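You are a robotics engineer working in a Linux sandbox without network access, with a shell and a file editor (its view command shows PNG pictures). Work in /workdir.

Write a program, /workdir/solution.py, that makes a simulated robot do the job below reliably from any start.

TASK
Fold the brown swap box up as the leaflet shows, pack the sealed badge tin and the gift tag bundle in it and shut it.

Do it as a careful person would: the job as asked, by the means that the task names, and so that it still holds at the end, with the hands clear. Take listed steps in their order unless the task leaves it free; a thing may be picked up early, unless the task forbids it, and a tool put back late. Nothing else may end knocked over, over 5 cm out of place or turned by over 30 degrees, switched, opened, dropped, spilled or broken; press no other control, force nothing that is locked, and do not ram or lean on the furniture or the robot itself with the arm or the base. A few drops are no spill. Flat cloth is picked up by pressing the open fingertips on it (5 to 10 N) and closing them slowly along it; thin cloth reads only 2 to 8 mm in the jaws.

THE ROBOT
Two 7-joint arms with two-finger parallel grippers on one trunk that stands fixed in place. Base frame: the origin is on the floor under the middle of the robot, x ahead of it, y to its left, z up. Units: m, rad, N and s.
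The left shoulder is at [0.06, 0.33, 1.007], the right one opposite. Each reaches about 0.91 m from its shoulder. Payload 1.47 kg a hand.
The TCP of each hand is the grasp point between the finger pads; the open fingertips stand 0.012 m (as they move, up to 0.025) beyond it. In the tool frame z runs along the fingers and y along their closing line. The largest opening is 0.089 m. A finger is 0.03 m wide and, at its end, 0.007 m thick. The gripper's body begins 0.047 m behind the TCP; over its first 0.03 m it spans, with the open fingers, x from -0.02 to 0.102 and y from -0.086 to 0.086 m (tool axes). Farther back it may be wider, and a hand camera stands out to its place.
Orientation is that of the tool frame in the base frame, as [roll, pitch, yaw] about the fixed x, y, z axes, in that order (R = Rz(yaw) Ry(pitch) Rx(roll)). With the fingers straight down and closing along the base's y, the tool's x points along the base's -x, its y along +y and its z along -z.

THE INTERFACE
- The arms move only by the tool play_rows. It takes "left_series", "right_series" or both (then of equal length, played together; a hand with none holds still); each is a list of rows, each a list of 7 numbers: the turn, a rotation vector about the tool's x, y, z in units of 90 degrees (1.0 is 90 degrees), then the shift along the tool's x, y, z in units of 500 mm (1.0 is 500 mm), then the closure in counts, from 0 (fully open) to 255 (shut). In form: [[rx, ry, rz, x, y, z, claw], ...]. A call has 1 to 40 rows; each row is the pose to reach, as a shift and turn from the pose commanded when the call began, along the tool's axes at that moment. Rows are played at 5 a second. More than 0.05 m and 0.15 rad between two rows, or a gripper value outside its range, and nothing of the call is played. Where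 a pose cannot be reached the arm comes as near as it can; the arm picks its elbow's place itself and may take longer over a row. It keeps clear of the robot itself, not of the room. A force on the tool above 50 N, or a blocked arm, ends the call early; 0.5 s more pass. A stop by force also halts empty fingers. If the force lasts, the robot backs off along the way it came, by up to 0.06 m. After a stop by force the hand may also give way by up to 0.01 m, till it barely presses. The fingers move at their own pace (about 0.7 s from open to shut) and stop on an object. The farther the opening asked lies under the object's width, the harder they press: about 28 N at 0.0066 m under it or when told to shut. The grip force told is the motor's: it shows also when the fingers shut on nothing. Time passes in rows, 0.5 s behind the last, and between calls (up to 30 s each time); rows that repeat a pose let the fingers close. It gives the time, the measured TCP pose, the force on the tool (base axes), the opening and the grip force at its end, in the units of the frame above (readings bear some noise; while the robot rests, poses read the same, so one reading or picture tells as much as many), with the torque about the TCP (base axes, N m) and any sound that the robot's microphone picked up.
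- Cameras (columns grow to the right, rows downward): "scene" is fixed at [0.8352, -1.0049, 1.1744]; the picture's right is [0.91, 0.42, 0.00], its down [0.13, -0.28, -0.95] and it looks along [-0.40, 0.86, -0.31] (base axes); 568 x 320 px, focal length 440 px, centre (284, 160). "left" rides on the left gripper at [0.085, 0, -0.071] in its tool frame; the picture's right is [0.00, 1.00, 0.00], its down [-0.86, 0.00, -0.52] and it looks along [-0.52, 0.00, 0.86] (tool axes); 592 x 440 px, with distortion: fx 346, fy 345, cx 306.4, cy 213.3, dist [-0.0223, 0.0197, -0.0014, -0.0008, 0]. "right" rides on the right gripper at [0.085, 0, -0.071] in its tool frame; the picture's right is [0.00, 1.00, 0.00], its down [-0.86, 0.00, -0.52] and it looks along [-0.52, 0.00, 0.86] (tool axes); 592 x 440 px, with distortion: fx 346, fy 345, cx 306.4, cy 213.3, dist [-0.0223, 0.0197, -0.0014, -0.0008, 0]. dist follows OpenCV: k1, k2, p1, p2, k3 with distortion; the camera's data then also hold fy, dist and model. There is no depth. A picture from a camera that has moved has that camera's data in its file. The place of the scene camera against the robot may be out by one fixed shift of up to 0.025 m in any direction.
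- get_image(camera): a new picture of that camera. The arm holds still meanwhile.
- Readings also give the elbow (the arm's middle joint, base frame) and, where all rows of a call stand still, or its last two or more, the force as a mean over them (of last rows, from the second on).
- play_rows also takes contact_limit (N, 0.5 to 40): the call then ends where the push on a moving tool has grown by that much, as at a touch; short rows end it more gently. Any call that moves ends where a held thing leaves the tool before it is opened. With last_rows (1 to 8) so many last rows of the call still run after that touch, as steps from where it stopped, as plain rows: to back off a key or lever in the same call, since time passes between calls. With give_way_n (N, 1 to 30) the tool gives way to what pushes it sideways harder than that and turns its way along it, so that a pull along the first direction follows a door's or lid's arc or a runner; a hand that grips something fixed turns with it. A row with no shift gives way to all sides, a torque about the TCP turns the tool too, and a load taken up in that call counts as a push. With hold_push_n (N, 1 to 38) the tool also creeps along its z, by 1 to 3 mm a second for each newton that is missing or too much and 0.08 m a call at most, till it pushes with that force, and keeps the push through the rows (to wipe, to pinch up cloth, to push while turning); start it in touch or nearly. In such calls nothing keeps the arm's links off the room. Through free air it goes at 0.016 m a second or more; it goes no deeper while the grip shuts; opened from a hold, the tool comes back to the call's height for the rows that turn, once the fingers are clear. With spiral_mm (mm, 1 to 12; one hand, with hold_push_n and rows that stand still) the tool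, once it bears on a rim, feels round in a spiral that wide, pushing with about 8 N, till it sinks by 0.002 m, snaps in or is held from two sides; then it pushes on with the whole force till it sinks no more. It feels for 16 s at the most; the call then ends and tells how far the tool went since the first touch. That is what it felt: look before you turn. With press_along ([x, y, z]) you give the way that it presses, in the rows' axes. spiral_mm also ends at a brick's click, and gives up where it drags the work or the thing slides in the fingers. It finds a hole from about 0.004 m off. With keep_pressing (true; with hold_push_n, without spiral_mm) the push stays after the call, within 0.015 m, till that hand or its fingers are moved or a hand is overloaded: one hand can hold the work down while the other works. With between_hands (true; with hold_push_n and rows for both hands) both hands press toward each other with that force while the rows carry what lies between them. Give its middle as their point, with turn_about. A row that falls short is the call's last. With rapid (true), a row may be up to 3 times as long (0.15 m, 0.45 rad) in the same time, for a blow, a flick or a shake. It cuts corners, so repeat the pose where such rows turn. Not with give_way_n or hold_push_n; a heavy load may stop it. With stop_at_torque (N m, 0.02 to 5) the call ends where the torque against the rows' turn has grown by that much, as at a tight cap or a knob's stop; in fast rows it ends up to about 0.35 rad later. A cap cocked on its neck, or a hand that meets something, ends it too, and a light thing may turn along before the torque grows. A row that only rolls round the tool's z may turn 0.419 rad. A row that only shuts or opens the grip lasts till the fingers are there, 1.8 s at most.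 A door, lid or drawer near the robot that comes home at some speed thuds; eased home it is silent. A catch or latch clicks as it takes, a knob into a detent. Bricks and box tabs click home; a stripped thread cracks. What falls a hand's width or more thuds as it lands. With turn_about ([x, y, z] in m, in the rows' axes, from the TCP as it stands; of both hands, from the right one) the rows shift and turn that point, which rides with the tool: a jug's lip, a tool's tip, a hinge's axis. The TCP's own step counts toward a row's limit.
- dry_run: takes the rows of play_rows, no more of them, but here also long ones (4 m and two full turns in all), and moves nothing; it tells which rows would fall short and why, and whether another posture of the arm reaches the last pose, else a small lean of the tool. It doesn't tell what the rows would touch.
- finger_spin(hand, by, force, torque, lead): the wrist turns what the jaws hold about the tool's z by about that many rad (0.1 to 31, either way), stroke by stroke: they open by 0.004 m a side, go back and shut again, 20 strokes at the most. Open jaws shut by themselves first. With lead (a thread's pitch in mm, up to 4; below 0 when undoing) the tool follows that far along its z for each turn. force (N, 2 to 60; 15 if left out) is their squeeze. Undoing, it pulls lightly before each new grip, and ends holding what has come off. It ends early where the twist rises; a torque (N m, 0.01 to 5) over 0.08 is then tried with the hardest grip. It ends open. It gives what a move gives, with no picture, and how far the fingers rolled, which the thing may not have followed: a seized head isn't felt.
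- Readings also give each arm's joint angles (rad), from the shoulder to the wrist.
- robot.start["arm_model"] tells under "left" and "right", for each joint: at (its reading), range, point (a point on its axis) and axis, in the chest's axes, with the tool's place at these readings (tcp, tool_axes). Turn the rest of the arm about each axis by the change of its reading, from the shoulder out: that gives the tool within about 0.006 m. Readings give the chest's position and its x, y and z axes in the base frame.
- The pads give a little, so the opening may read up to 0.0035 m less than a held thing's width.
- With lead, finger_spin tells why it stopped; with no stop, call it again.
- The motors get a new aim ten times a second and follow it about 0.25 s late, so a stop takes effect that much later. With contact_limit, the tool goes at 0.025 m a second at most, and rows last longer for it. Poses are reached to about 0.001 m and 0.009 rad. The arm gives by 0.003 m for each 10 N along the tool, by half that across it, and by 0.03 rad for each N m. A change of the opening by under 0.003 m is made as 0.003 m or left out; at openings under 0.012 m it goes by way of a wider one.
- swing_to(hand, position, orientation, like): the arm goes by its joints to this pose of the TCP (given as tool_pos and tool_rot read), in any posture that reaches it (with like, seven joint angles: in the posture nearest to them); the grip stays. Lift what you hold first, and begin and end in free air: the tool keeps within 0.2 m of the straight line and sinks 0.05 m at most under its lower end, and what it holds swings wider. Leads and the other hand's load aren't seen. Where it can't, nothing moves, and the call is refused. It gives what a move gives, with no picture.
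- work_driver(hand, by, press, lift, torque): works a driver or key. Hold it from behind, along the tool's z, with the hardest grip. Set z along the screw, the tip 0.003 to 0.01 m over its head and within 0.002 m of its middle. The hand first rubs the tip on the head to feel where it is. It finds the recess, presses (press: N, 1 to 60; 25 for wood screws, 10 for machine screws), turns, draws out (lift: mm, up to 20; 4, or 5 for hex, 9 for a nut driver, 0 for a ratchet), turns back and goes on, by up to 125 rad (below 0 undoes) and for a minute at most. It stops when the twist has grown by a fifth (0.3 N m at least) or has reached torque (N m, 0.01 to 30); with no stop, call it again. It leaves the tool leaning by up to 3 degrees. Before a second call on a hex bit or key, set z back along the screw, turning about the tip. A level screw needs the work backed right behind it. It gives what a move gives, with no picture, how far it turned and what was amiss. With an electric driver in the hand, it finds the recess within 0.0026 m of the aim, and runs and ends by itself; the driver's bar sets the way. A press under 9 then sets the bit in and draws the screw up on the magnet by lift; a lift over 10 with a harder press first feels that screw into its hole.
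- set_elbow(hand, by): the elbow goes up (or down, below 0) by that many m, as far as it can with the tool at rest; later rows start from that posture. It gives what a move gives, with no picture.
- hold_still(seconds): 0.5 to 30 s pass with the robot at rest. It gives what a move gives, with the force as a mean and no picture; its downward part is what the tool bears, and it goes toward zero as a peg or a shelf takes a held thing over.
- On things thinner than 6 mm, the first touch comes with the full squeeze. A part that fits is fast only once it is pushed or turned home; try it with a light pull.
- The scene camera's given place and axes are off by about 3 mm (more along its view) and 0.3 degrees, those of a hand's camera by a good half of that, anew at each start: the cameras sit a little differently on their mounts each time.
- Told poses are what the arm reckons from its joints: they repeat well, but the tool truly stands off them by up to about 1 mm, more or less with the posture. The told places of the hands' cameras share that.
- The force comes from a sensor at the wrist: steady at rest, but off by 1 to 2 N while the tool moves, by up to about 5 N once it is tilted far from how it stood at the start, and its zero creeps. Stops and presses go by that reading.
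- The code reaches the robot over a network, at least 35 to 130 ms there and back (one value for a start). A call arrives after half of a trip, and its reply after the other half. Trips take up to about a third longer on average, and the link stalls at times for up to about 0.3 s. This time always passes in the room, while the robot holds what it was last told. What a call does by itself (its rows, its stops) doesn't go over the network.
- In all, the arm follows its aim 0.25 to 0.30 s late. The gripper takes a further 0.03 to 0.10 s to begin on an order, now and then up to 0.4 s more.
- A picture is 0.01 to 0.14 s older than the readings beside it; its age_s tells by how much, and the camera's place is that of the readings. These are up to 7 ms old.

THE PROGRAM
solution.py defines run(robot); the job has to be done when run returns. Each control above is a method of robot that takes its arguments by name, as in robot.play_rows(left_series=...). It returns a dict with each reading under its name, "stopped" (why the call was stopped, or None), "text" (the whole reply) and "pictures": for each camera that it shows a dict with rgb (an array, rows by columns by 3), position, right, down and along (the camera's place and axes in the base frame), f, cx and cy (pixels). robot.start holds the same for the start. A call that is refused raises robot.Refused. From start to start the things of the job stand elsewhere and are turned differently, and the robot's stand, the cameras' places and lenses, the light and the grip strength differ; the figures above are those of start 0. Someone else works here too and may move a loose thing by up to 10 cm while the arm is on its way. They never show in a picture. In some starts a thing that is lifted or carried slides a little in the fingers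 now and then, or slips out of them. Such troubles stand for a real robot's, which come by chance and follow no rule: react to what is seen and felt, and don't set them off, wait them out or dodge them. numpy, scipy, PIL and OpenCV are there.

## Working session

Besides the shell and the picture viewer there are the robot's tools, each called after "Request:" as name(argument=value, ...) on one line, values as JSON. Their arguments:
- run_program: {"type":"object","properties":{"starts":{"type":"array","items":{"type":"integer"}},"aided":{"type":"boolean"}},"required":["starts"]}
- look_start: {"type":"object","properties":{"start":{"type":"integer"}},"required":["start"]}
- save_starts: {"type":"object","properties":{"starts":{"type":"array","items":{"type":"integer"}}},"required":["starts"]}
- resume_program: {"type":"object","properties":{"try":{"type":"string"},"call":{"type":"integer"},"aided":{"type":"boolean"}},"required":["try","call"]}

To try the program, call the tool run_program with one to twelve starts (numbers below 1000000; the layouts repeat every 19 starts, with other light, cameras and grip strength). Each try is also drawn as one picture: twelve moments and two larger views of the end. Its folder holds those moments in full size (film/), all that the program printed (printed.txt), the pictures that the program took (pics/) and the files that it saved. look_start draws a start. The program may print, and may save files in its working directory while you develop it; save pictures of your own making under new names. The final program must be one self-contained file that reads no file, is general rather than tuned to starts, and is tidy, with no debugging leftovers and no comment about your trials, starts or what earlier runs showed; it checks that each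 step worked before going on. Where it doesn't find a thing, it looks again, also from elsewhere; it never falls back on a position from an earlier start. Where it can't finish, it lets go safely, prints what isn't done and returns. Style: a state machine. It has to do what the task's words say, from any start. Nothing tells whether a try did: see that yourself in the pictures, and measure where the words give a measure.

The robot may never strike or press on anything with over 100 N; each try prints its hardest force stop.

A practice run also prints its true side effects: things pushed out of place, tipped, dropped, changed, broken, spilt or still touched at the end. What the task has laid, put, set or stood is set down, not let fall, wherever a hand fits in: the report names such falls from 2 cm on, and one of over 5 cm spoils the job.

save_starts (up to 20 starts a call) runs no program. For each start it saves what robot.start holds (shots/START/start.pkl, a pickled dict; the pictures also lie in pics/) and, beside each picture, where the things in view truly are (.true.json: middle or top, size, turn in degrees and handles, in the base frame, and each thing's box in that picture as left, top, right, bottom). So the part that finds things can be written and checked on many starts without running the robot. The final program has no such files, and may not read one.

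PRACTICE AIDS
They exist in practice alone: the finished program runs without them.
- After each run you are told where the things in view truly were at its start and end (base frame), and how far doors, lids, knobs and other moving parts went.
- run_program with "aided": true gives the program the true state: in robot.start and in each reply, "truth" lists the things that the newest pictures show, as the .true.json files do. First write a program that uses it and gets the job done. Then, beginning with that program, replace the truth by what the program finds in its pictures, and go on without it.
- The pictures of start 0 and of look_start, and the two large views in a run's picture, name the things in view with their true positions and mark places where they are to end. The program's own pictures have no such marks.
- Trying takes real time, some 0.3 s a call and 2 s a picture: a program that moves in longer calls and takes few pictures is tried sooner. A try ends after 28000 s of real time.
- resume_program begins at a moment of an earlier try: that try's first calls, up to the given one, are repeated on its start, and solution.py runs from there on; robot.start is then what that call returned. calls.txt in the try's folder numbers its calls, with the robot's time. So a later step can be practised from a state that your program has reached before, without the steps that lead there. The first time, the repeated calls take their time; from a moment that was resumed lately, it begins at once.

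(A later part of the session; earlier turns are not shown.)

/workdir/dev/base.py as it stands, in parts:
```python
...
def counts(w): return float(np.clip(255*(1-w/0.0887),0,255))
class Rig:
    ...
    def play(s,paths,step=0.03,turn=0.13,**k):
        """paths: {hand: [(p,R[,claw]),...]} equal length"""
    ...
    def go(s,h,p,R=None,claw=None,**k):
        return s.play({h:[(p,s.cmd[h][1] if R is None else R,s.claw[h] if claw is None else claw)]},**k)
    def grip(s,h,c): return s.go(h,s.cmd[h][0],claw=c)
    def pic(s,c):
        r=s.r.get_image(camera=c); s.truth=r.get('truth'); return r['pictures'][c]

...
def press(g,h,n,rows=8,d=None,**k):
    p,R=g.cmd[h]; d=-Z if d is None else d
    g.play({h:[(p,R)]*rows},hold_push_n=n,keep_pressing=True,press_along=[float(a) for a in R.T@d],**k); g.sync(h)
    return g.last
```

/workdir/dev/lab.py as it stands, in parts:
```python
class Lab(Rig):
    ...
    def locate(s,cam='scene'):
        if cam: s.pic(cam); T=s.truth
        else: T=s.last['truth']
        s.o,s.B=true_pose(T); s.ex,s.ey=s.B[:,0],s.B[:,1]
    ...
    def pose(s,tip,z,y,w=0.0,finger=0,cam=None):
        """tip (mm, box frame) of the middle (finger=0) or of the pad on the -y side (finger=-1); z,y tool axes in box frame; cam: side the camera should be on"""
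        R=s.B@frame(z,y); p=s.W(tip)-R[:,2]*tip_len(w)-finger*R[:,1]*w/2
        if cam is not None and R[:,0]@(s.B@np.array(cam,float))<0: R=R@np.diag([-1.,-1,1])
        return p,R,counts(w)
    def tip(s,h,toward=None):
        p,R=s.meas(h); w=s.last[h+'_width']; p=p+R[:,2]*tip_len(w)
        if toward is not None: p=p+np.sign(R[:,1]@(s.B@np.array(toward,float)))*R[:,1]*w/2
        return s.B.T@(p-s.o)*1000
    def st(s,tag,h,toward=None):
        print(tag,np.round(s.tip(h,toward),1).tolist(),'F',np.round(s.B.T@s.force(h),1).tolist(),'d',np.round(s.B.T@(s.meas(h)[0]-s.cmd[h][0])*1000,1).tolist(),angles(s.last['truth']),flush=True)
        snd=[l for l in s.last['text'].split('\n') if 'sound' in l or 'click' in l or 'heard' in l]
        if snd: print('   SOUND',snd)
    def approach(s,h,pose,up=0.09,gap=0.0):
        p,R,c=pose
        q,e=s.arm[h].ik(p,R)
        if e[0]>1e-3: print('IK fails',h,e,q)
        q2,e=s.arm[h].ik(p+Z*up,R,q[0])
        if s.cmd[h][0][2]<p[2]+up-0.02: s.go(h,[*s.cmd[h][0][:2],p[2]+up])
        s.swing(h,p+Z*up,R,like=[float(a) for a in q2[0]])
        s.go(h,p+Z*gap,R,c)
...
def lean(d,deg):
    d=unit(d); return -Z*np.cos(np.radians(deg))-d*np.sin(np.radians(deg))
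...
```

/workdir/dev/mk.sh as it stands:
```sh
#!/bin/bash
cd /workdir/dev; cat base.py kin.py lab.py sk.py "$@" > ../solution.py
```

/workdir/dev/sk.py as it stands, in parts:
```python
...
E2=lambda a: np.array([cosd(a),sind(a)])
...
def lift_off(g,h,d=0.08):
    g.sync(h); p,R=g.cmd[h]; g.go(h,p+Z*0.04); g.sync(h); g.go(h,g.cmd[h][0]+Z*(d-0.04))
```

Request:
run_program(starts=[10], aided=true)

```text
start 10: the program ran to its end; ended at 215 s after 124 calls; force stops 0; side effects: none; picture: runs/026_start10/film.png
truly, at the start (base frame, m): brown swap box middle [0.553, 0.015, 0.736], turned -22.0 degrees; sealed badge tin middle [0.817, 0.031, 0.743], turned -119.0 degrees; brown swap box inside top [0.554, 0.016, 0.738], turned -22.0 degrees; gift tag bundle middle [0.451, 0.208, 0.743], turned -78.0 degrees; brown swap box left lid wing middle [0.544, 0.228, 0.736], turned to 0.0 degrees (shut 90.0, open 0.0); brown swap box left back ear middle [0.499, 0.142, 0.736], turned to 0.0 degrees (shut 90.0, open 0.0); brown swap box inner wall middle [0.498, -0.122, 0.736], turned to 0.0 degrees (shut 90.0, open 0.0); brown swap box wall top middle [0.507, -0.099, 0.736], turned to 0.0 degrees (shut 90.0, open 0.0); brown swap box front wall middle [0.517, -0.076, 0.736], turned to -0.0 degrees (shut 90.0, open 0.0); brown swap box lid middle [0.625, 0.192, 0.736], turned to 0.0 degrees (shut 90.0, open 0.0); brown swap box lid flap middle [0.658, 0.274, 0.736], turned to 0.0 degrees (shut 90.0, open 0.0); brown swap box left front ear middle [0.425, -0.042, 0.736], turned to -0.0 degrees (shut 90.0, open 0.0); brown swap box back wall middle [0.59, 0.106, 0.736], turned to -0.0 degrees (shut 90.0, open 0.0); brown swap box right front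 ear middle [0.607, -0.115, 0.736], turned to -0.0 degrees (shut 90.0, open 0.0); brown swap box left side middle [0.462, 0.051, 0.736], turned to 0.0 degrees (shut 90.0, open 0.0); tape measure case middle [0.319, 0.007, 0.771], turned -30.0 degrees
truly, at the end (base frame, m): brown swap box middle [0.558, 0.015, 0.737], turned -24.0 degrees; sealed badge tin middle [0.817, 0.031, 0.743], turned -119.0 degrees; brown swap box inside top [0.558, 0.017, 0.738], turned -24.0 degrees; gift tag bundle middle [0.451, 0.208, 0.743], turned -78.0 degrees; brown swap box inner wall middle [0.509, -0.094, 0.786], turned to 48.0 degrees (shut 90.0, open 0.0); brown swap box left back ear middle [0.532, 0.112, 0.766], turned to 80.0 degrees (shut 90.0, open 0.0); brown swap box right back ear middle [0.647, 0.06, 0.766], turned to 80.8 degrees (shut 90.0, open 0.0); brown swap box wall top middle [0.512, -0.09, 0.763], turned to 0.4 degrees (shut 90.0, open 0.0); brown swap box back wall middle [0.597, 0.105, 0.737], turned to 0.0 degrees (shut 90.0, open 0.0); brown swap box right front ear middle [0.583, -0.082, 0.767], turned to 77.4 degrees (shut 90.0, open 0.0); brown swap box front wall middle [0.52, -0.071, 0.749], turned to 34.9 degrees (shut 90.0, open 0.0); brown swap box left side middle [0.48, 0.05, 0.756], turned to 67.0 degrees (shut 90.0, open 0.0); brown swap box right side middle [0.636, -0.019, 0.756], turned to 64.4 degrees (shut 90.0, open 0.0); brown swap box left front ear middle [0.47, -0.033, 0.767], turned to 76.4 degrees (shut 90.0, open 0.0); brown swap box lid middle [0.635, 0.191, 0.737], turned to -0.0 degrees (shut 90.0, open 0.0); brown swap box left lid wing middle [0.555, 0.229, 0.737], turned to 0.0 degrees (shut 90.0, open 0.0)
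truly, parts that move: brown swap box left lid wing turns from 90 (shut) to 0 (open) degrees: 0 at the start, 0 to 0 on the way, 0 at the end; brown swap box left back ear turns from 90 (shut) to 0 (open) degrees: 0 at the start, -16.1 to 158 on the way, 80 at the end; brown swap box inner wall turns from 90 (shut) to 0 (open) degrees: 0 at the start, 0 to 114.1 on the way, 48 at the end; brown swap box wall top turns from 90 (shut) to 0 (open) degrees: 0 at the start, 0 to 15 on the way, 0.4 at the end; brown swap box front wall turns from 90 (shut) to 0 (open) degrees: -0 at the start, -0.1 to 75.3 on the way, 34.9 at the end; brown swap box lid turns from 90 (shut) to 0 (open) degrees: 0 at the start, -0.1 to 0 on the way, -0 at the end; brown swap box lid flap turns from 90 (shut) to 0 (open) degrees: 0 at the start, 0 to 0 on the way, 0 at the end; brown swap box left front ear turns from 90 (shut) to 0 (open) degrees: -0 at the start, -16.1 to 151.4 on the way, 76.4 at the end
.1, 0.8] d [0.0, 0.0, 0.0] LS=73 LBE=-5 |562,12,-21
top 54 hinge -10.3 [92.1, -20.3, 36.0] F [10.6, -4.3, 7.6] d [0.0, 0.0, 0.0] LS=73 RS=55 LBE=-5 |558,13,-22
off [115.4, -15.2, 35.0] F [0.7, -0.1, -0.3] d [0.0, 0.0, 0.0] LS=73 RS=24 LFE=-5 LBE=-5 |558,13,-22
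swept [55.3, -14.4, 29.5] F [2.1, -0.4, 3.6] d [3.2, 0.6, 3.6] LS=73 RS=128 LFE=-5 LBE=-5 |558,13,-23
over [51.8, -14.2, 24.4] F [3.9, -2.2, 9.5] d [5.8, 0.8, 8.0] LS=73 RS=138 LFE=-5 RFE=-7 LBE=-5 RBE=-7 |558,13,-23
released [100.5, -15.0, 60.7] F [-0.3, 0.1, -0.3] d [1.0, 0.0, -0.6] LS=73 RS=71 LFE=-5 LBE=-5 |559,13,-23
ear 9 [57.4, -52.5, 24.2] F [-0.4, 0.1, 0.2] d [-0.2, 0.6, 0.1] LS=73 RS=67 LFE=-5 RFE=152 LBE=-5 |559,13,-23
released [69.4, -105.8, 78.7] F [-0.0, 0.1, -0.3] d [-0.0, 0.3, -0.7] LS=73 RS=66 RFE=77 LBE=-5 |559,13,-23
ear 9 [-57.4, -53.8, 24.0] F [0.9, 0.2, 0.0] d [0.2, -0.8, -0.1] LS=70 RS=66 LFE=151 RFE=77 LBE=-5 |559,13,-23
released [-69.2, -106.6, 79.2] F [0.2, 0.2, -0.5] d [0.2, -0.5, -0.2] LS=67 RS=66 LFE=76 RFE=77 LBE=-5 |559,13,-23
ear 10 [-61.8, 52.5, 23.2] F [0.4, -0.2, 0.5] d [0.4, -0.3, 0.4] LS=68 RS=66 LFE=76 RFE=77 LBE=158 |556,15,-23
released [-73.9, 105.0, 79.0] F [-0.5, -0.4, -0.2] d [-0.7, 0.1, 0.1] LS=67 RS=66 LFE=76 RFE=77 LBE=80 |556,15,-23
ear 10 [65.0, 52.4, 22.4] F [-0.4, 0.2, 0.2] d [0.1, -0.5, -0.5] LS=67 RS=65 LFE=76 RFE=77 LBE=80 RBE=160 |556,15,-23
released [75.6, 104.6, 79.4] F [-0.4, -0.4, 0.0] d [-0.0, -0.3, 0.3] LS=67 RS=64 LFE=76 RFE=77 LBE=80 RBE=81 |556,15,-23
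hold [0.2, 30.1, 4.1] F [-10.7, 1.3, 27.9] d [0.0, 0.0, 0.0] LS=67 RS=64 LFE=76 RFE=77 LBE=80 RBE=81 |558,14,-23
push [1.0, -166.8, 0.7] F [-3.7, -13.1, 11.0] d [0.0, 0.0, 0.0] LS=67 RS=64 LFE=76 RFE=77 LBE=80 RBE=81 |559,14,-23
top 59 hinge -5.3 [1.9, -138.5, 39.4] F [0.0, -8.0, 9.9] d [0.0, 0.0, 0.0] LS=67 RS=64 LFE=76 RFE=77 LBE=80 RBE=81 WT=9 IW=58 |562,16,-23
off [-0.0, -176.6, 41.8] F [0.0, 0.7, -0.1] d [0.0, 0.0, 0.0] LS=67 RS=64 LFE=76 RFE=77 LBE=80 RBE=81 IW=26 |562,16,-23
grip [0.6, -134.4, 23.2] F [-0.4, 3.1, 0.2] d [0.6, 1.7, -0.0] LS=67 RS=64 LFE=76 RFE=77 LBE=80 RBE=81 FW=8 WT=8 IW=46 |562,16,-23
pre [1.2, -116.9, 21.5] F [-0.3, -2.7, 1.3] d [1.3, -2.8, 1.6] LS=67 RS=64 LFE=76 RFE=77 LBE=80 RBE=81 FW=6 WT=12 IW=114 |562,15,-23
fw [0.7, -86.1, 65.9] F [3.3, -1.1, -6.4] d [0.8, -3.0, -2.2] LS=67 RS=64 LFE=83 RFE=82 LBE=80 RBE=81 FW=75 IW=34 |562,15,-24
away [-0.7, -153.4, 119.0] F [0.9, 0.5, 0.2] d [-0.7, -2.5, 0.8] LS=67 RS=64 LFE=76 RFE=77 LBE=80 RBE=81 FW=35 IW=48 |562,14,-24
```

```bash
cd /workdir; d=$(ls -d runs/* | tail -1); grep -n "swept\|over\|released" $d/printed.txt | head -12; tail -1 $d/calls.txt
```

```text
4:swept [-53.4, -13.9, 28.2] F [-2.6, -0.2, 2.7] d [-1.2, 1.1, 2.3] LS=133 |565,11,-20
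5:over [-49.0, -13.8, 23.6] F [-6.8, -5.3, 12.5] d [-2.6, 1.4, 6.9] LS=143 LFE=-16 LBE=-16 |565,11,-20
6:released [-98.9, -14.2, 61.2] F [0.1, 0.3, -0.2] d [-0.3, 0.8, -0.4] LS=73 LFE=-5 LBE=-5 |565,11,-20
10:swept [55.3, -14.4, 29.5] F [2.1, -0.4, 3.6] d [3.2, 0.6, 3.6] LS=73 RS=128 LFE=-5 LBE=-5 |558,13,-23
11:over [51.8, -14.2, 24.4] F [3.9, -2.2, 9.5] d [5.8, 0.8, 8.0] LS=73 RS=138 LFE=-5 RFE=-7 LBE=-5 RBE=-7 |558,13,-23
12:released [100.5, -15.0, 60.7] F [-0.3, 0.1, -0.3] d [1.0, 0.0, -0.6] LS=73 RS=71 LFE=-5 LBE=-5 |559,13,-23
14:released [69.4, -105.8, 78.7] F [-0.0, 0.1, -0.3] d [-0.0, 0.3, -0.7] LS=73 RS=66 RFE=77 LBE=-5 |559,13,-23
16:released [-69.2, -106.6, 79.2] F [0.2, 0.2, -0.5] d [0.2, -0.5, -0.2] LS=67 RS=66 LFE=76 RFE=77 LBE=-5 |559,13,-23
18:released [-73.9, 105.0, 79.0] F [-0.5, -0.4, -0.2] d [-0.7, 0.1, 0.1] LS=67 RS=66 LFE=76 RFE=77 LBE=80 |556,15,-23
20:released [75.6, 104.6, 79.4] F [-0.4, -0.4, 0.0] d [-0.0, -0.3, 0.3] LS=67 RS=64 LFE=76 RFE=77 LBE=80 RBE=81 |556,15,-23
124 215.2 s get_image
```

```bash
cd /workdir; cat >> dev/sk.py <<'EOF'
def press_ears(g,h,n=15):
    P=lambda z,w: g.pose((0,80,z),-Z,X,w=w,cam=Y)
    g.approach(h,P(58,0.085),up=0.05); g.st('over ears',h)
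    for z,w in ((48,0.085),(44,0.08),(40,0.072),(36,0.066)):
        g.go(h,*P(z,w),step=0.004); g.st(f'ears {z}',h)
    press(g,h,n); g.st('pressed',h)
def straddle(g,h,cam=X):
    n=-Y; hinge=n*76.5
    def P(s,z,phi,w=0.03,f=1): return g.pose(hinge+n*s+Z*z,lean(n,phi),-n,w=w,finger=f,cam=cam)
    def Q(al,roll): return np.array([0,1.5])+43.1*E2(al)+6.9*E2(al+np.interp(roll,[0,60,140,180],[0,5,25,80]))
    def on(al,roll,r,w=None):
        t=al+roll; q=Q(al,roll)+r*E2(t)+1.5*E2(t-90); s=q[0]+6*np.clip((190-t)/20,0,1)
        return P(s,q[1],0,min(0.08,max((4-s)/1000,0.008)) if w is None else w)
    g.go(h,*P(68,105,0,0.08)); g.go(h,*P(68,60,0,0.08)); g.st('start',h,-n)
    for al,ro,w in [(42,55,.08),(55,60,.08),(68,70,.08),(80,88,.07),(86,105,.05),(88,120,None),(90,135,None),(90,150,None),(90,165,None)]:
        g.go(h,*on(al,ro,30 if ro<110 else 27,w),step=0.005); g.st(f'at {al} {ro}',h,-n)
    g.go(h,*P(-8,20,0,0.0095),step=0.005); g.st('pinch',h,-n); print(g.last[h+'_width'])
    g.grip(h,255); g.st('shut',h,-n); print(g.last[h+'_width'])
EOF
cat > dev/e19.py <<'EOF'
def run(robot):
    g=Lab(robot); g.locate()
    press_ears(g,'left'); g.locate(None)
    straddle(g,'right')
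    g.pic('scene'); g.pic('right'); g.pic('left')
EOF
dev/mk.sh e19.py
```

```text
(no output)
```

Request:
resume_program(try="026_start10", call=124, aided=true)

```text
start 10: the program ran to its end; ended at 247 s after 25 calls; force stops 1, the hardest at 50 N; side effects: swap box inner is still touched; swap box right back ear is still touched; swap box left back ear is still touched; picture: runs/027_start10/film.png
truly, at the start (base frame, m): brown swap box middle [0.553, 0.015, 0.736], turned -22.0 degrees; sealed badge tin middle [0.817, 0.031, 0.743], turned -119.0 degrees; brown swap box inside top [0.554, 0.016, 0.738], turned -22.0 degrees; gift tag bundle middle [0.451, 0.208, 0.743], turned -78.0 degrees; brown swap box left lid wing middle [0.544, 0.228, 0.736], turned to 0.0 degrees (shut 90.0, open 0.0); brown swap box left back ear middle [0.499, 0.142, 0.736], turned to 0.0 degrees (shut 90.0, open 0.0); brown swap box inner wall middle [0.498, -0.122, 0.736], turned to 0.0 degrees (shut 90.0, open 0.0); brown swap box wall top middle [0.507, -0.099, 0.736], turned to 0.0 degrees (shut 90.0, open 0.0); brown swap box front wall middle [0.517, -0.076, 0.736], turned to -0.0 degrees (shut 90.0, open 0.0); brown swap box lid middle [0.625, 0.192, 0.736], turned to 0.0 degrees (shut 90.0, open 0.0); brown swap box lid flap middle [0.658, 0.274, 0.736], turned to 0.0 degrees (shut 90.0, open 0.0); brown swap box left front ear middle [0.425, -0.042, 0.736], turned to -0.0 degrees (shut 90.0, open 0.0); brown swap box back wall middle [0.59, 0.106, 0.736], turned to -0.0 degrees (shut 90.0, open 0.0); brown swap box right front ear middle [0.607, -0.115, 0.736], turned to -0.0 degrees (shut 90.0, open 0.0); brown swap box left side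 middle [0.462, 0.051, 0.736], turned to 0.0 degrees (shut 90.0, open 0.0); tape measure case middle [0.319, 0.007, 0.771], turned -30.0 degrees
truly, at the end (base frame, m): brown swap box middle [0.56, 0.019, 0.736], turned -23.0 degrees; sealed badge tin middle [0.817, 0.031, 0.743], turned -119.0 degrees; brown swap box inside top [0.561, 0.02, 0.738], turned -23.0 degrees; gift tag bundle middle [0.451, 0.208, 0.743], turned -78.0 degrees; brown swap box inner wall middle [0.526, -0.061, 0.779], turned to 111.9 degrees (shut 90.0, open 0.0); brown swap box back wall middle [0.598, 0.109, 0.737], turned to 0.0 degrees (shut 90.0, open 0.0); brown swap box right back ear middle [0.638, 0.068, 0.759], turned to 84.9 degrees (shut 90.0, open 0.0); brown swap box wall top middle [0.519, -0.079, 0.773], turned to 8.4 degrees (shut 90.0, open 0.0); brown swap box front wall middle [0.525, -0.065, 0.753], turned to 50.1 degrees (shut 90.0, open 0.0); brown swap box left back ear middle [0.542, 0.109, 0.757], turned to 82.4 degrees (shut 90.0, open 0.0); brown swap box right front ear middle [0.577, -0.07, 0.759], turned to 85.2 degrees (shut 90.0, open 0.0); brown swap box right side middle [0.631, -0.011, 0.758], turned to 87.8 degrees (shut 90.0, open 0.0); brown swap box left side middle [0.49, 0.048, 0.758], turned to 91.6 degrees (shut 90.0, open 0.0); brown swap box lid middle [0.634, 0.195, 0.737], turned to -0.0 degrees (shut 90.0, open 0.0); brown swap box right lid wing middle [0.717, 0.163, 0.737], turned to 0.0 degrees (shut 90.0, open 0.0); brown swap box left lid wing middle [0.554, 0.232, 0.737], turned to 0.0 degrees (shut 90.0, open 0.0)
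truly, parts that move: brown swap box left lid wing turns from 90 (shut) to 0 (open) degrees: 0 at the start, 0 to 0 on the way, 0 at the end; brown swap box left back ear turns from 90 (shut) to 0 (open) degrees: 0 at the start, -16.1 to 158 on the way, 82.4 at the end; brown swap box inner wall turns from 90 (shut) to 0 (open) degrees: 0 at the start, 0 to 114.1 on the way, 111.9 at the end; brown swap box wall top turns from 90 (shut) to 0 (open) degrees: 0 at the start, 0 to 15 on the way, 8.4 at the end; brown swap box front wall turns from 90 (shut) to 0 (open) degrees: -0 at the start, -0.1 to 75.3 on the way, 50.1 at the end; brown swap box lid turns from 90 (shut) to 0 (open) degrees: 0 at the start, -0.1 to 0 on the way, -0 at the end; brown swap box lid flap turns from 90 (shut) to 0 (open) degrees: 0 at the start, 0 to 0 on the way, 0 at the end; brown swap box left front ear turns from 90 (shut) to 0 (open) degrees: -0 at the start, -16.1 to 151.4 on the way, 88.3 at the end
ver ears [0.7, 80.0, 58.0] F [-0.3, -0.3, 0.3] d [0.7, -0.0, 0.0] LS=67 RS=64 LFE=76 RFE=77 LBE=80 RBE=81 FW=35 IW=48 |558,15,-24
ears 48 [1.2, 79.5, 50.1] F [-0.3, -0.1, 4.0] d [1.1, -0.5, 2.1] LS=67 RS=65 LFE=76 RFE=77 LBE=80 RBE=81 FW=35 IW=48 |558,15,-24
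ears 44 [1.7, 80.0, 45.5] F [-0.3, 0.2, 3.9] d [1.6, -0.0, 2.2] LS=75 RS=73 LFE=76 RFE=77 LBE=79 RBE=80 FW=35 IW=48 |558,15,-24
ears 40 [1.7, 79.8, 41.0] F [-0.3, 0.4, 3.8] d [1.5, -0.2, 2.1] LS=82 RS=80 LFE=76 RFE=77 LBE=80 RBE=80 FW=35 IW=48 |558,15,-24
ears 36 [1.8, 79.5, 38.4] F [-0.7, 0.3, 4.8] d [1.7, -0.4, 2.5] LS=85 RS=83 LFE=76 RFE=77 LBE=80 RBE=80 FW=31 IW=48 |558,15,-24
pressed [5.1, 79.2, 28.1] F [0.4, -0.2, 11.7] d [0.0, 0.0, 0.0] LS=92 RS=90 LFE=88 RFE=83 LBE=81 RBE=81 FW=25 IW=48 |558,15,-24
start [0.7, -144.4, 60.0] F [0.3, 0.3, 0.1] d [0.6, -0.2, -0.2] LS=92 RS=90 LFE=88 RFE=83 LBE=81 RBE=82 FW=25 IW=48 |557,15,-24
at 42 55 [0.7, -116.8, 65.5] F [0.5, -0.2, 0.7] d [0.6, 0.0, -0.0] LS=92 RS=92 LFE=88 RFE=88 LBE=80 RBE=82 FW=36 WT=2 IW=65 |557,16,-24
at 55 60 [0.4, -99.2, 70.4] F [0.2, -0.7, 0.2] d [0.3, -0.1, -0.4] LS=92 RS=92 LFE=88 RFE=88 LBE=80 RBE=82 FW=49 WT=3 IW=68 |557,16,-24
at 68 70 [0.3, -78.8, 69.4] F [0.5, -1.1, 0.8] d [0.1, -0.0, -0.1] LS=92 RS=92 LFE=89 RFE=89 LBE=80 RBE=82 FW=62 WT=4 IW=76 |557,16,-24
at 80 88 [0.8, -61.3, 58.3] F [0.3, -0.7, 1.4] d [0.7, -0.2, -0.1] LS=92 RS=92 LFE=89 RFE=89 LBE=80 RBE=82 FW=67 WT=6 IW=92 |557,16,-24
at 86 105 [0.2, -48.8, 47.4] F [-0.1, -2.5, 2.9] d [0.1, -0.7, 0.5] LS=92 RS=92 LFE=89 RFE=89 LBE=80 RBE=82 FW=53 WT=4 IW=82 |557,16,-24
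at 88 120 [1.3, -50.0, 46.5] F [-1.8, -5.2, 12.9] d [1.2, 0.9, 6.8] LS=92 RS=92 LFE=89 RFE=89 LBE=80 RBE=82 FW=64 WT=11 IW=111 |557,16,-24
at 90 135 [1.1, -51.2, 46.1] F [-4.5, -7.0, 22.4] d [1.1, 1.7, 13.2] LS=92 RS=92 LFE=89 RFE=89 LBE=80 RBE=82 FW=64 WT=11 IW=111 |557,16,-24
at 90 150 [1.2, -54.0, 45.9] F [-7.3, -10.8, 33.2] d [1.1, 2.4, 18.7] LS=92 RS=92 LFE=89 RFE=89 LBE=80 RBE=82 FW=64 WT=11 IW=111 |557,16,-24
at 90 165 [1.4, -58.3, 45.9] F [-10.5, -14.0, 42.3] d [1.2, 2.7, 23.6] LS=92 RS=92 LFE=89 RFE=89 LBE=80 RBE=82 FW=64 WT=11 IW=112 |557,16,-24
  !! stopped in row 1 (right hand): the force on the tool passed its limit at 50 []
pinch [2.5, -65.6, 46.5] F [0.9, -2.1, 5.0] d [0.0, 0.0, 0.0] LS=92 RS=89 LFE=89 RFE=87 LBE=83 RBE=85 FW=62 WT=9 IW=112 |560,19,-23
0.0104
shut [2.3, -68.4, 48.3] F [1.1, 0.6, 3.7] d [-0.3, 2.2, 1.0] LS=92 RS=88 LFE=88 RFE=85 LBE=82 RBE=85 FW=50 WT=8 IW=112 |560,19,-23
0.0
```

```bash
cd /workdir
grep -n "swing\|get_image" runs/026*/calls.txt | tail -8; tail -32 runs/026*/calls.txt | tr '\n' ';'
cat >> dev/sk.py <<'EOF'
def front_up2(g,h,cam=X):
    n=-Y; hinge=n*76.5
    def P(s,z,phi,w=0.03,f=-1): return g.pose(hinge+n*s+Z*z,lean(n,phi),-n,w=w,finger=f,cam=cam)
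    def Q(al,roll): return np.array([0,1.5])+43.1*E2(al)+6.9*E2(al+np.interp(roll,[0,60,150,170],[0,10,12,30]))
    def on(al,roll,r,w,phi=None):
        t=al+roll; q=Q(al,roll)+r*E2(t)+1.5*E2(t-90)
        return P(q[0],q[1],90-t if phi is None else phi,w)
    g.go(h,*P(100,26,30)); g.play({h:[P(100,6,30),P(80,6,30),P(72,12,28),on(5,58,19,0.03)]},step=0.008)
    g.play({h:[on(5,58,19,w) for w in (0.02,0.01,0.003)]}); g.grip(h,255); g.st('grip',h,n)
    def ong(al,roll): p,R,c=on(al,roll,19,0.003); return p,R,255
    g.play({h:[ong(3,t) for t in np.linspace(65,112,7)]}); g.st('pre',h,n)
    g.play({h:[on(3,112,19,w) for w in (0.015,0.03,0.04,0.04)]}); g.st('open',h,n)
    g.play({h:[on(0,t,r,0.04,phi) for t,r,phi in ((118,22,-15),(128,25,-8),(140,25,0),(152,25,4),(165,25,5),(175,25,5))]}); g.st('flat',h,n)
    g.play({h:[on(0,t,r,0.04,phi) for t,r,phi in ((160,25,5),(140,25,5),(120,25,5),(100,25,3),(80,25,0),(78,19,0),(88,19,2))]}); g.st('back',h,n)
    g.play({h:[on(0,88,19,w) for w in (0.02,0.01,0.003)]}); g.grip(h,255); g.st('grip',h,n)
    g.play({h:[ong(t,88-t*0.55) for t in np.linspace(8,55,7)]}); g.st('fw',h,n)
    g.play({h:[ong(t,75) for t in (40,30,25)]})
    p,R=g.cmd[h]; g.grip(h,counts(0.05)); g.go(h,p-R[:,2]*0.05,R,0); g.st('away',h,n)
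def straddle2(g,h,cam=X):
    n=-Y; hinge=n*76.5
    def P(s,z,phi,w=0.03,f=-1): return g.pose(hinge+n*s+Z*z,lean(n,phi),-n,w=w,finger=f,cam=cam)
    def O(al,phi,w,r=34): q=np.array([0,1.5])+r*E2(al)+1.5*E2(al-90); return P(q[0],q[1],phi,w)
    g.go(h,*P(85,70,42,0.075)); g.play({h:[P(70,12,42,0.075),P(60,7,42,0.075),P(36,7,42,0.075)]},step=0.01); g.st('under',h,n)
    g.play({h:[O(a,phi,0.075) for a,phi in ((30,42),(45,45),(60,48),(75,52),(90,55))]},step=0.006); g.st('up',h,n)
    for phi,w,z in ((52,.045,35),(42,.039,35),(32,.035,35),(20,.032,35),(8,.029,35),(0,.024,31),(0,.017,26),(0,.012,22)):
        g.go(h,*P(1.5,z,phi,w),step=0.005); g.st(f'roll {phi} {w}',h,n)
    g.go(h,*P(1.5,20,0,0.009),step=0.005); g.st('pinch',h,n); print(g.last[h+'_width'])
    g.grip(h,255); g.st('shut',h,n); print(g.last[h+'_width'])
EOF
```

```text
74:74 130.1 s swing_to
79:79 140.9 s swing_to
85:85 155.9 s swing_to
89:89 162.3 s swing_to
90:90 162.4 s get_image
91:91 164.8 s swing_to
95:95 174.0 s swing_to
124:124 215.2 s get_image
93 167.6 s play_rows;94 170.2 s play_rows;95 174.0 s swing_to;96 175.4 s play_rows;97 177.3 s play_rows;98 178.5 s play_rows;99 179.4 s play_rows;100 180.8 s play_rows;101 182.3 s play_rows;102 183.5 s play_rows;103 184.8 s play_rows;104 186.0 s play_rows;105 187.3 s play_rows;106 188.5 s play_rows;107 189.8 s play_rows;108 191.0 s play_rows;109 192.3 s play_rows;110 193.5 s play_rows;111 194.8 s play_rows;112 196.0 s play_rows;113 197.4 s play_rows;114 200.3 s play_rows;115 201.5 s play_rows;116 202.4 s play_rows;117 205.0 s play_rows;118 207.7 s play_rows;119 209.3 s play_rows;120 211.8 s play_rows;121 212.9 s play_rows;122 214.1 s play_rows;123 215.1 s play_rows;124 215.2 s get_image;
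```

```bash
cd /workdir; cat > dev/e20.py <<'EOF'
def run(robot):
    g=Lab(robot); g.locate()
    front_up2(g,'right')
    lift_off(g,'left'); g.locate()
    press_ears(g,'left'); g.locate(None)
    straddle2(g,'right')
    g.pic('scene'); g.pic('right'); g.pic('left')
EOF
dev/mk.sh e20.py
```

```text
(no output)
```

Request:
resume_program(try="026_start10", call=112, aided=true)

```text
start 10: the program ran to its end; ended at 255 s after 42 calls; force stops 0; side effects: swap box inner is still touched; picture: runs/028_start10/film.png
truly, at the start (base frame, m): brown swap box middle [0.553, 0.015, 0.736], turned -22.0 degrees; sealed badge tin middle [0.817, 0.031, 0.743], turned -119.0 degrees; brown swap box inside top [0.554, 0.016, 0.738], turned -22.0 degrees; gift tag bundle middle [0.451, 0.208, 0.743], turned -78.0 degrees; brown swap box left lid wing middle [0.544, 0.228, 0.736], turned to 0.0 degrees (shut 90.0, open 0.0); brown swap box left back ear middle [0.499, 0.142, 0.736], turned to 0.0 degrees (shut 90.0, open 0.0); brown swap box inner wall middle [0.498, -0.122, 0.736], turned to 0.0 degrees (shut 90.0, open 0.0); brown swap box wall top middle [0.507, -0.099, 0.736], turned to 0.0 degrees (shut 90.0, open 0.0); brown swap box front wall middle [0.517, -0.076, 0.736], turned to -0.0 degrees (shut 90.0, open 0.0); brown swap box lid middle [0.625, 0.192, 0.736], turned to 0.0 degrees (shut 90.0, open 0.0); brown swap box lid flap middle [0.658, 0.274, 0.736], turned to 0.0 degrees (shut 90.0, open 0.0); brown swap box left front ear middle [0.425, -0.042, 0.736], turned to -0.0 degrees (shut 90.0, open 0.0); brown swap box back wall middle [0.59, 0.106, 0.736], turned to -0.0 degrees (shut 90.0, open 0.0); brown swap box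 right front ear middle [0.607, -0.115, 0.736], turned to -0.0 degrees (shut 90.0, open 0.0); brown swap box left side middle [0.462, 0.051, 0.736], turned to 0.0 degrees (shut 90.0, open 0.0); tape measure case middle [0.319, 0.007, 0.771], turned -30.0 degrees
truly, at the end (base frame, m): brown swap box middle [0.574, 0.065, 0.737], turned -23.0 degrees; sealed badge tin middle [0.817, 0.031, 0.743], turned -119.0 degrees; brown swap box inside top [0.575, 0.067, 0.738], turned -23.0 degrees; brown swap box inner wall middle [0.524, -0.05, 0.767], turned to 78.0 degrees (shut 90.0, open 0.0); brown swap box wall top middle [0.525, -0.047, 0.746], turned to 0.8 degrees (shut 90.0, open 0.0); brown swap box front wall middle [0.535, -0.025, 0.741], turned to 11.0 degrees (shut 90.0, open 0.0); brown swap box right front ear middle [0.596, -0.031, 0.765], turned to 77.3 degrees (shut 90.0, open 0.0); brown swap box right back ear middle [0.66, 0.112, 0.765], turned to 80.7 degrees (shut 90.0, open 0.0); brown swap box back wall middle [0.613, 0.155, 0.737], turned to 0.0 degrees (shut 90.0, open 0.0); brown swap box left front ear middle [0.489, 0.015, 0.765], turned to 75.3 degrees (shut 90.0, open 0.0); brown swap box left back ear middle [0.55, 0.16, 0.764], turned to 79.9 degrees (shut 90.0, open 0.0); brown swap box right side middle [0.651, 0.032, 0.757], turned to 71.1 degrees (shut 90.0, open 0.0); brown swap box left side middle [0.498, 0.098, 0.757], turned to 73.4 degrees (shut 90.0, open 0.0); brown swap box lid middle [0.65, 0.241, 0.737], turned to 0.0 degrees (shut 90.0, open 0.0); brown swap box right lid wing middle [0.732, 0.208, 0.737], turned to 0.0 degrees (shut 90.0, open 0.0); tape measure case middle [0.319, 0.007, 0.771], turned -30.0 degrees
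truly, parts that move: brown swap box left lid wing turns from 90 (shut) to 0 (open) degrees: 0 at the start, 0 to 0 on the way, 0 at the end; brown swap box left back ear turns from 90 (shut) to 0 (open) degrees: 0 at the start, -16.1 to 158 on the way, 79.9 at the end; brown swap box inner wall turns from 90 (shut) to 0 (open) degrees: 0 at the start, 0 to 154.7 on the way, 78 at the end; brown swap box wall top turns from 90 (shut) to 0 (open) degrees: 0 at the start, 0 to 15 on the way, 0.8 at the end; brown swap box front wall turns from 90 (shut) to 0 (open) degrees: -0 at the start, -0.7 to 52.6 on the way, 11 at the end; brown swap box lid turns from 90 (shut) to 0 (open) degrees: 0 at the start, -0.1 to 0.1 on the way, 0 at the end; brown swap box lid flap turns from 90 (shut) to 0 (open) degrees: 0 at the start, 0 to 0 on the way, 0 at the end; brown swap box left front ear turns from 90 (shut) to 0 (open) degrees: -0 at the start, -16.1 to 151.4 on the way, 75.3 at the end
8,16,-24
ears 48 [1.0, 79.7, 49.7] F [-0.6, -0.3, 3.2] d [1.0, -0.3, 1.7] LS=67 RS=66 LFE=76 RFE=77 LBE=80 RBE=81 FW=23 WT=1 IW=74 |558,16,-24
ears 44 [1.5, 79.4, 45.8] F [-0.4, 0.2, 3.8] d [1.4, -0.6, 2.5] LS=74 RS=73 LFE=76 RFE=77 LBE=80 RBE=81 FW=23 WT=1 IW=74 |558,16,-24
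ears 40 [1.6, 79.9, 41.8] F [-0.2, -0.1, 4.0] d [1.5, -0.1, 2.3] LS=80 RS=78 LFE=76 RFE=77 LBE=80 RBE=80 FW=23 WT=1 IW=74 |558,16,-24
ears 36 [1.6, 79.4, 38.3] F [-0.2, 0.0, 3.9] d [1.7, -0.4, 2.7] LS=85 RS=84 LFE=76 RFE=77 LBE=80 RBE=81 FW=23 WT=1 IW=74 |558,16,-24
pressed [4.5, 79.3, 27.5] F [0.8, 0.2, 10.5] d [0.0, 0.0, 0.0] LS=92 RS=92 LFE=75 RFE=77 LBE=81 RBE=81 WT=1 IW=74 |558,16,-24
under [1.2, -112.9, 6.8] F [-0.1, -1.6, -0.2] d [1.1, -0.0, -0.2] LS=91 RS=91 LFE=75 RFE=77 LBE=92 RBE=95 FW=4 WT=1 IW=76 |562,29,-23
  !! stopped in row 7 (left hand): the held thing left the tool; the commanded p []
up [1.5, -91.4, 31.9] F [-0.5, -0.8, -0.3] d [0.0, 0.0, 0.0] LS=74 RS=88 LFE=75 RFE=78 LBE=80 RBE=111 FW=22 WT=1 IW=76 BW=2 |568,45,-22 tilt 2 z 0.739
roll 52 0.045 [0.2, -78.6, 34.6] F [-0.4, -0.3, -0.1] d [0.2, -0.3, -0.2] LS=74 RS=71 LFE=75 RFE=77 LBE=80 RBE=81 FW=26 WT=1 IW=76 BW=1 |570,55,-22 tilt 1 z 0.738
roll 42 0.039 [-0.3, -78.3, 34.6] F [-0.2, -0.6, 0.2] d [-0.1, 0.0, -0.2] LS=74 RS=71 LFE=75 RFE=77 LBE=80 RBE=81 FW=21 WT=1 IW=76 BW=1 |571,57,-22 tilt 1 z 0.738
roll 32 0.035 [0.3, -78.4, 35.0] F [-0.3, -0.3, 0.2] d [0.2, 0.4, 0.3] LS=74 RS=71 LFE=75 RFE=77 LBE=80 RBE=81 FW=17 WT=1 IW=76 BW=1 |572,58,-22 tilt 1 z 0.738
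roll 20 0.032 [0.2, -77.7, 34.5] F [0.4, 0.4, 0.2] d [0.2, 0.3, -0.5] LS=73 RS=71 LFE=75 RFE=77 LBE=80 RBE=81 FW=15 WT=1 IW=78 |572,60,-22
roll 8 0.029 [0.4, -77.3, 35.4] F [0.4, -0.0, 0.2] d [0.3, 0.6, 0.3] LS=73 RS=71 LFE=75 RFE=77 LBE=80 RBE=81 FW=14 WT=1 IW=80 |572,60,-23
roll 0 0.024 [0.4, -77.8, 30.8] F [0.5, -0.1, 0.2] d [0.4, -0.0, -0.2] LS=73 RS=71 LFE=75 RFE=77 LBE=80 RBE=81 FW=13 WT=2 IW=82 |571,61,-23
roll 0 0.017 [-0.1, -78.3, 25.6] F [0.5, -0.1, 0.5] d [-0.1, -0.0, -0.4] LS=73 RS=71 LFE=75 RFE=77 LBE=80 RBE=81 FW=11 WT=2 IW=83 |571,62,-23
roll 0 0.012 [0.2, -77.5, 21.6] F [0.4, 0.3, 0.4] d [0.2, 0.2, -0.4] LS=73 RS=71 LFE=75 RFE=77 LBE=80 RBE=81 FW=11 WT=2 IW=79 |572,64,-23
pinch [-0.2, -77.8, 19.5] F [0.3, 0.3, 0.5] d [-0.2, 0.2, -0.5] LS=73 RS=71 LFE=75 RFE=77 LBE=80 RBE=81 FW=11 WT=2 IW=79 |572,64,-23
0.0092
shut [-0.3, -74.7, 19.8] F [0.0, 0.0, 0.4] d [-0.3, 0.2, -0.5] LS=73 RS=71 LFE=75 RFE=77 LBE=80 RBE=81 FW=11 WT=1 IW=78 |574,65,-23
0.0029
```

```bash
cd /workdir; d=$(ls -d runs/* | tail -1); head -12 $d/printed.txt; tail -1 $d/calls.txt
```

```text
grip [0.8, -134.0, 23.3] F [-0.1, 2.3, 0.2] d [0.8, 2.0, 0.1] LS=67 RS=64 LFE=76 RFE=77 LBE=80 RBE=81 FW=9 WT=8 IW=45 |562,16,-23
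pre [1.1, -121.1, 22.7] F [-0.4, -2.2, 1.2] d [1.2, -1.3, -0.7] LS=67 RS=64 LFE=76 RFE=77 LBE=80 RBE=81 FW=6 WT=12 IW=98 |562,15,-23
open [1.2, -120.0, 23.0] F [0.2, -3.0, 1.0] d [1.0, -0.3, -0.4] LS=67 RS=64 LFE=76 RFE=77 LBE=80 RBE=81 FW=6 WT=7 IW=102 |562,15,-23
flat [1.5, -101.1, 10.9] F [0.4, -2.9, 3.0] d [1.6, 0.2, 2.2] LS=67 RS=64 LFE=76 RFE=77 LBE=80 RBE=81 WT=10 IW=155 |562,15,-23
back [0.5, -128.9, 22.0] F [1.1, -0.2, 0.0] d [0.5, -0.2, 0.2] LS=67 RS=64 LFE=76 RFE=77 LBE=80 RBE=81 WT=2 IW=86 |562,15,-23
grip [0.5, -128.3, 21.9] F [-0.6, -2.5, 0.5] d [0.5, 0.3, 0.2] LS=67 RS=64 LFE=76 RFE=77 LBE=80 RBE=81 IW=88 |562,15,-23
fw [0.7, -100.2, 60.4] F [-0.1, -4.0, 0.0] d [0.9, -1.9, -0.8] LS=67 RS=64 LFE=76 RFE=77 LBE=80 RBE=81 FW=53 WT=1 IW=60 |563,15,-23
away [-0.1, -150.7, 111.5] F [0.1, 0.7, 0.0] d [0.1, 0.0, -0.1] LS=67 RS=64 LFE=76 RFE=77 LBE=80 RBE=81 FW=23 WT=1 IW=74 |563,15,-23
over ears [0.2, 79.6, 58.1] F [-0.3, -0.1, 0.3] d [0.3, -0.4, 0.1] LS=67 RS=64 LFE=76 RFE=77 LBE=80 RBE=81 FW=23 WT=1 IW=74 |558,16,-24
ears 48 [1.0, 79.7, 49.7] F [-0.6, -0.3, 3.2] d [1.0, -0.3, 1.7] LS=67 RS=66 LFE=76 RFE=77 LBE=80 RBE=81 FW=23 WT=1 IW=74 |558,16,-24
ears 44 [1.5, 79.4, 45.8] F [-0.4, 0.2, 3.8] d [1.4, -0.6, 2.5] LS=74 RS=73 LFE=76 RFE=77 LBE=80 RBE=81 FW=23 WT=1 IW=74 |558,16,-24
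ears 40 [1.6, 79.9, 41.8] F [-0.2, -0.1, 4.0] d [1.5, -0.1, 2.3] LS=80 RS=78 LFE=76 RFE=77 LBE=80 RBE=80 FW=23 WT=1 IW=74 |558,16,-24
154 254.7 s get_image
```

```bash
cd /workdir; python3 - <<'EOF'
s=open('dev/sk.py').read()
s=s.replace("""    g.play({h:[ong(t,88-t*0.55) for t in np.linspace(8,55,7)]}); g.st('fw',h,n)
    g.play({h:[ong(t,75) for t in (40,30,25)]})
""","""    g.play({h:[ong(t,88-t*0.55) for t in np.linspace(8,70,8)]}); g.st('fw',h,n)
    g.play({h:[ong(t,60) for t in (60,55)]})
    lift_off(g,'left'); g.locate(); press_ears(g,'left'); g.pic('left')
    g.play({h:[ong(t,72) for t in (45,33)]})
""")
open('dev/sk.py','w').write(s)
EOF
cat > dev/e20.py <<'EOF'
def run(robot):
    g=Lab(robot); g.locate()
    front_up2(g,'right')
    g.locate(None)
    straddle2(g,'right')
    g.pic('scene'); g.pic('right'); g.pic('left')
EOF
dev/mk.sh e20.py
```

```text
(no output)
```

Request:
resume_program(try="026_start10", call=112, aided=true)

```text
start 10: the program crashed; ended at 222 s after 18 calls; force stops 0; side effects: swap box inner is still touched; picture: runs/029_start10/film.png
truly, at the start (base frame, m): brown swap box middle [0.553, 0.015, 0.736], turned -22.0 degrees; sealed badge tin middle [0.817, 0.031, 0.743], turned -119.0 degrees; brown swap box inside top [0.554, 0.016, 0.738], turned -22.0 degrees; gift tag bundle middle [0.451, 0.208, 0.743], turned -78.0 degrees; brown swap box left lid wing middle [0.544, 0.228, 0.736], turned to 0.0 degrees (shut 90.0, open 0.0); brown swap box left back ear middle [0.499, 0.142, 0.736], turned to 0.0 degrees (shut 90.0, open 0.0); brown swap box inner wall middle [0.498, -0.122, 0.736], turned to 0.0 degrees (shut 90.0, open 0.0); brown swap box wall top middle [0.507, -0.099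, 0.736], turned to 0.0 degrees (shut 90.0, open 0.0); brown swap box front wall middle [0.517, -0.076, 0.736], turned to -0.0 degrees (shut 90.0, open 0.0); brown swap box lid middle [0.625, 0.192, 0.736], turned to 0.0 degrees (shut 90.0, open 0.0); brown swap box lid flap middle [0.658, 0.274, 0.736], turned to 0.0 degrees (shut 90.0, open 0.0); brown swap box left front ear middle [0.425, -0.042, 0.736], turned to -0.0 degrees (shut 90.0, open 0.0); brown swap box back wall middle [0.59, 0.106, 0.736], turned to -0.0 degrees (shut 90.0, open 0.0); brown swap box right front ear middle [0.607, -0.115, 0.736], turned to -0.0 degrees (shut 90.0, open 0.0); brown swap box left side middle [0.462, 0.051, 0.736], turned to 0.0 degrees (shut 90.0, open 0.0); tape measure case middle [0.319, 0.007, 0.771], turned -30.0 degrees
truly, at the end (base frame, m): brown swap box middle [0.567, 0.024, 0.741], turned -23.0 degrees; sealed badge tin middle [0.817, 0.031, 0.743], turned -119.0 degrees; brown swap box inside top [0.568, 0.026, 0.743], turned -23.0 degrees; gift tag bundle middle [0.451, 0.208, 0.743], turned -78.0 degrees; brown swap box inner wall middle [0.526, -0.072, 0.797], turned to 73.3 degrees (shut 90.0, open 0.0); brown swap box wall top middle [0.523, -0.078, 0.776], turned to 0.7 degrees (shut 90.0, open 0.0); brown swap box front wall middle [0.531, -0.061, 0.759], turned to 38.4 degrees (shut 90.0, open 0.0); brown swap box left front ear middle [0.481, -0.023, 0.775], turned to 76.3 degrees (shut 90.0, open 0.0); brown swap box right front ear middle [0.594, -0.071, 0.776], turned to 77.3 degrees (shut 90.0, open 0.0); brown swap box left back ear middle [0.541, 0.122, 0.767], turned to 79.9 degrees (shut 90.0, open 0.0); brown swap box right back ear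 middle [0.657, 0.071, 0.767], turned to 80.7 degrees (shut 90.0, open 0.0); brown swap box left side middle [0.49, 0.059, 0.761], turned to 67.0 degrees (shut 90.0, open 0.0); brown swap box right side middle [0.647, -0.009, 0.761], turned to 64.4 degrees (shut 90.0, open 0.0); brown swap box back wall middle [0.606, 0.114, 0.737], turned to 1.4 degrees (shut 90.0, open 0.0); brown swap box lid middle [0.643, 0.2, 0.737], turned to 1.3 degrees (shut 90.0, open 0.0); brown swap box left lid wing middle [0.563, 0.237, 0.737], turned to 0.0 degrees (shut 90.0, open 0.0)
truly, parts that move: brown swap box left lid wing turns from 90 (shut) to 0 (open) degrees: 0 at the start, 0 to 0 on the way, 0 at the end; brown swap box left back ear turns from 90 (shut) to 0 (open) degrees: 0 at the start, 0 to 80 on the way, 79.9 at the end; brown swap box inner wall turns from 90 (shut) to 0 (open) degrees: 0 at the start, 0 to 154.5 on the way, 73.3 at the end; brown swap box wall top turns from 90 (shut) to 0 (open) degrees: 0 at the start, 0 to 11.6 on the way, 0.7 at the end; brown swap box front wall turns from 90 (shut) to 0 (open) degrees: -0 at the start, -0 to 69.2 on the way, 38.4 at the end; brown swap box lid turns from 90 (shut) to 0 (open) degrees: 0 at the start, 0 to 1.3 on the way, 1.3 at the end; brown swap box lid flap turns from 90 (shut) to 0 (open) degrees: 0 at the start, 0 to 0 on the way, 0 at the end; brown swap box left front ear turns from 90 (shut) to 0 (open) degrees: -0 at the start, -0 to 80 on the way, 76.3 at the end
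grip [1.7, -133.8, 24.3] F [0.3, 3.7, 0.4] d [1.7, 2.2, 1.1] LS=67 RS=64 LFE=76 RFE=77 LBE=80 RBE=81 FW=10 WT=8 IW=44 |562,15,-23
pre [2.0, -121.1, 23.2] F [0.0, -2.8, 1.7] d [2.1, -1.5, -0.1] LS=67 RS=64 LFE=76 RFE=77 LBE=80 RBE=81 FW=6 WT=12 IW=97 |562,15,-23
open [2.1, -120.4, 23.7] F [-0.1, -2.9, 0.7] d [2.0, -0.6, 0.3] LS=67 RS=64 LFE=76 RFE=77 LBE=80 RBE=81 FW=7 WT=8 IW=100 |562,15,-23
flat [2.3, -100.6, 11.2] F [0.3, -2.7, 2.6] d [2.3, 0.3, 2.6] LS=67 RS=64 LFE=76 RFE=77 LBE=80 RBE=81 WT=10 IW=154 |562,15,-23
back [1.0, -128.0, 22.6] F [0.9, -0.7, 0.9] d [0.9, 0.6, 0.9] LS=67 RS=64 LFE=76 RFE=77 LBE=80 RBE=81 FW=1 WT=2 IW=87 |562,15,-23
grip [-0.1, -128.6, 21.9] F [-1.7, -2.1, 0.7] d [-0.1, 0.1, 0.2] LS=67 RS=64 LFE=76 RFE=77 LBE=80 RBE=81 FW=1 WT=1 IW=86 |563,15,-23
fw [0.3, -86.0, 66.0] F [-0.6, -3.5, 1.4] d [0.5, -1.2, -0.1] LS=67 RS=64 LFE=80 RFE=79 LBE=80 RBE=81 FW=69 WT=1 IW=50 |563,15,-23
Traceback (most recent call last):
  File "solution.py", line 307, in run
    front_up2(g,'right')
    ~~~~~~~~~^^^^^^^^^^^
  File "solution.py", line 292, in front_up2
    lift_off(g,'left'); g.locate(); press_ears(g,'left'); g.pic('left')
                                    ~~~~~~~~~~^^^^^^^^^^
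  File "solution.py", line 259, in press_ears
    g.approach(h,P(58,0.085),up=0.05); g.st('over ears',h)
    ~~~~~~~~~~^^^^^^^^^^^^^^^^^^^^^^^
  File "solution.py", line 168, in approach
    s.swing(h,p+Z*up,R,like=[float(a) for a in q2[0]])
    ~~~~~~~^^^^^^^^^^^^^^^^^^^^^^^^^^^^^^^^^^^^^^^^^^^
  File "solution.py", line 28, in swing
    s.last=s.r.swing_to(hand=h,position=[float(a) for a in p],orientation=rpy(R),**k); s.sync(h); return s.last
           ~~~~~~~~~~~~^^^^^^^^^^^^^^^^^^^^^^^^^^^^^^^^^^^^^^^^^^^^^^^^^^^^^^^^^^^^^^
Refused: it found no way there; nothing moved
```

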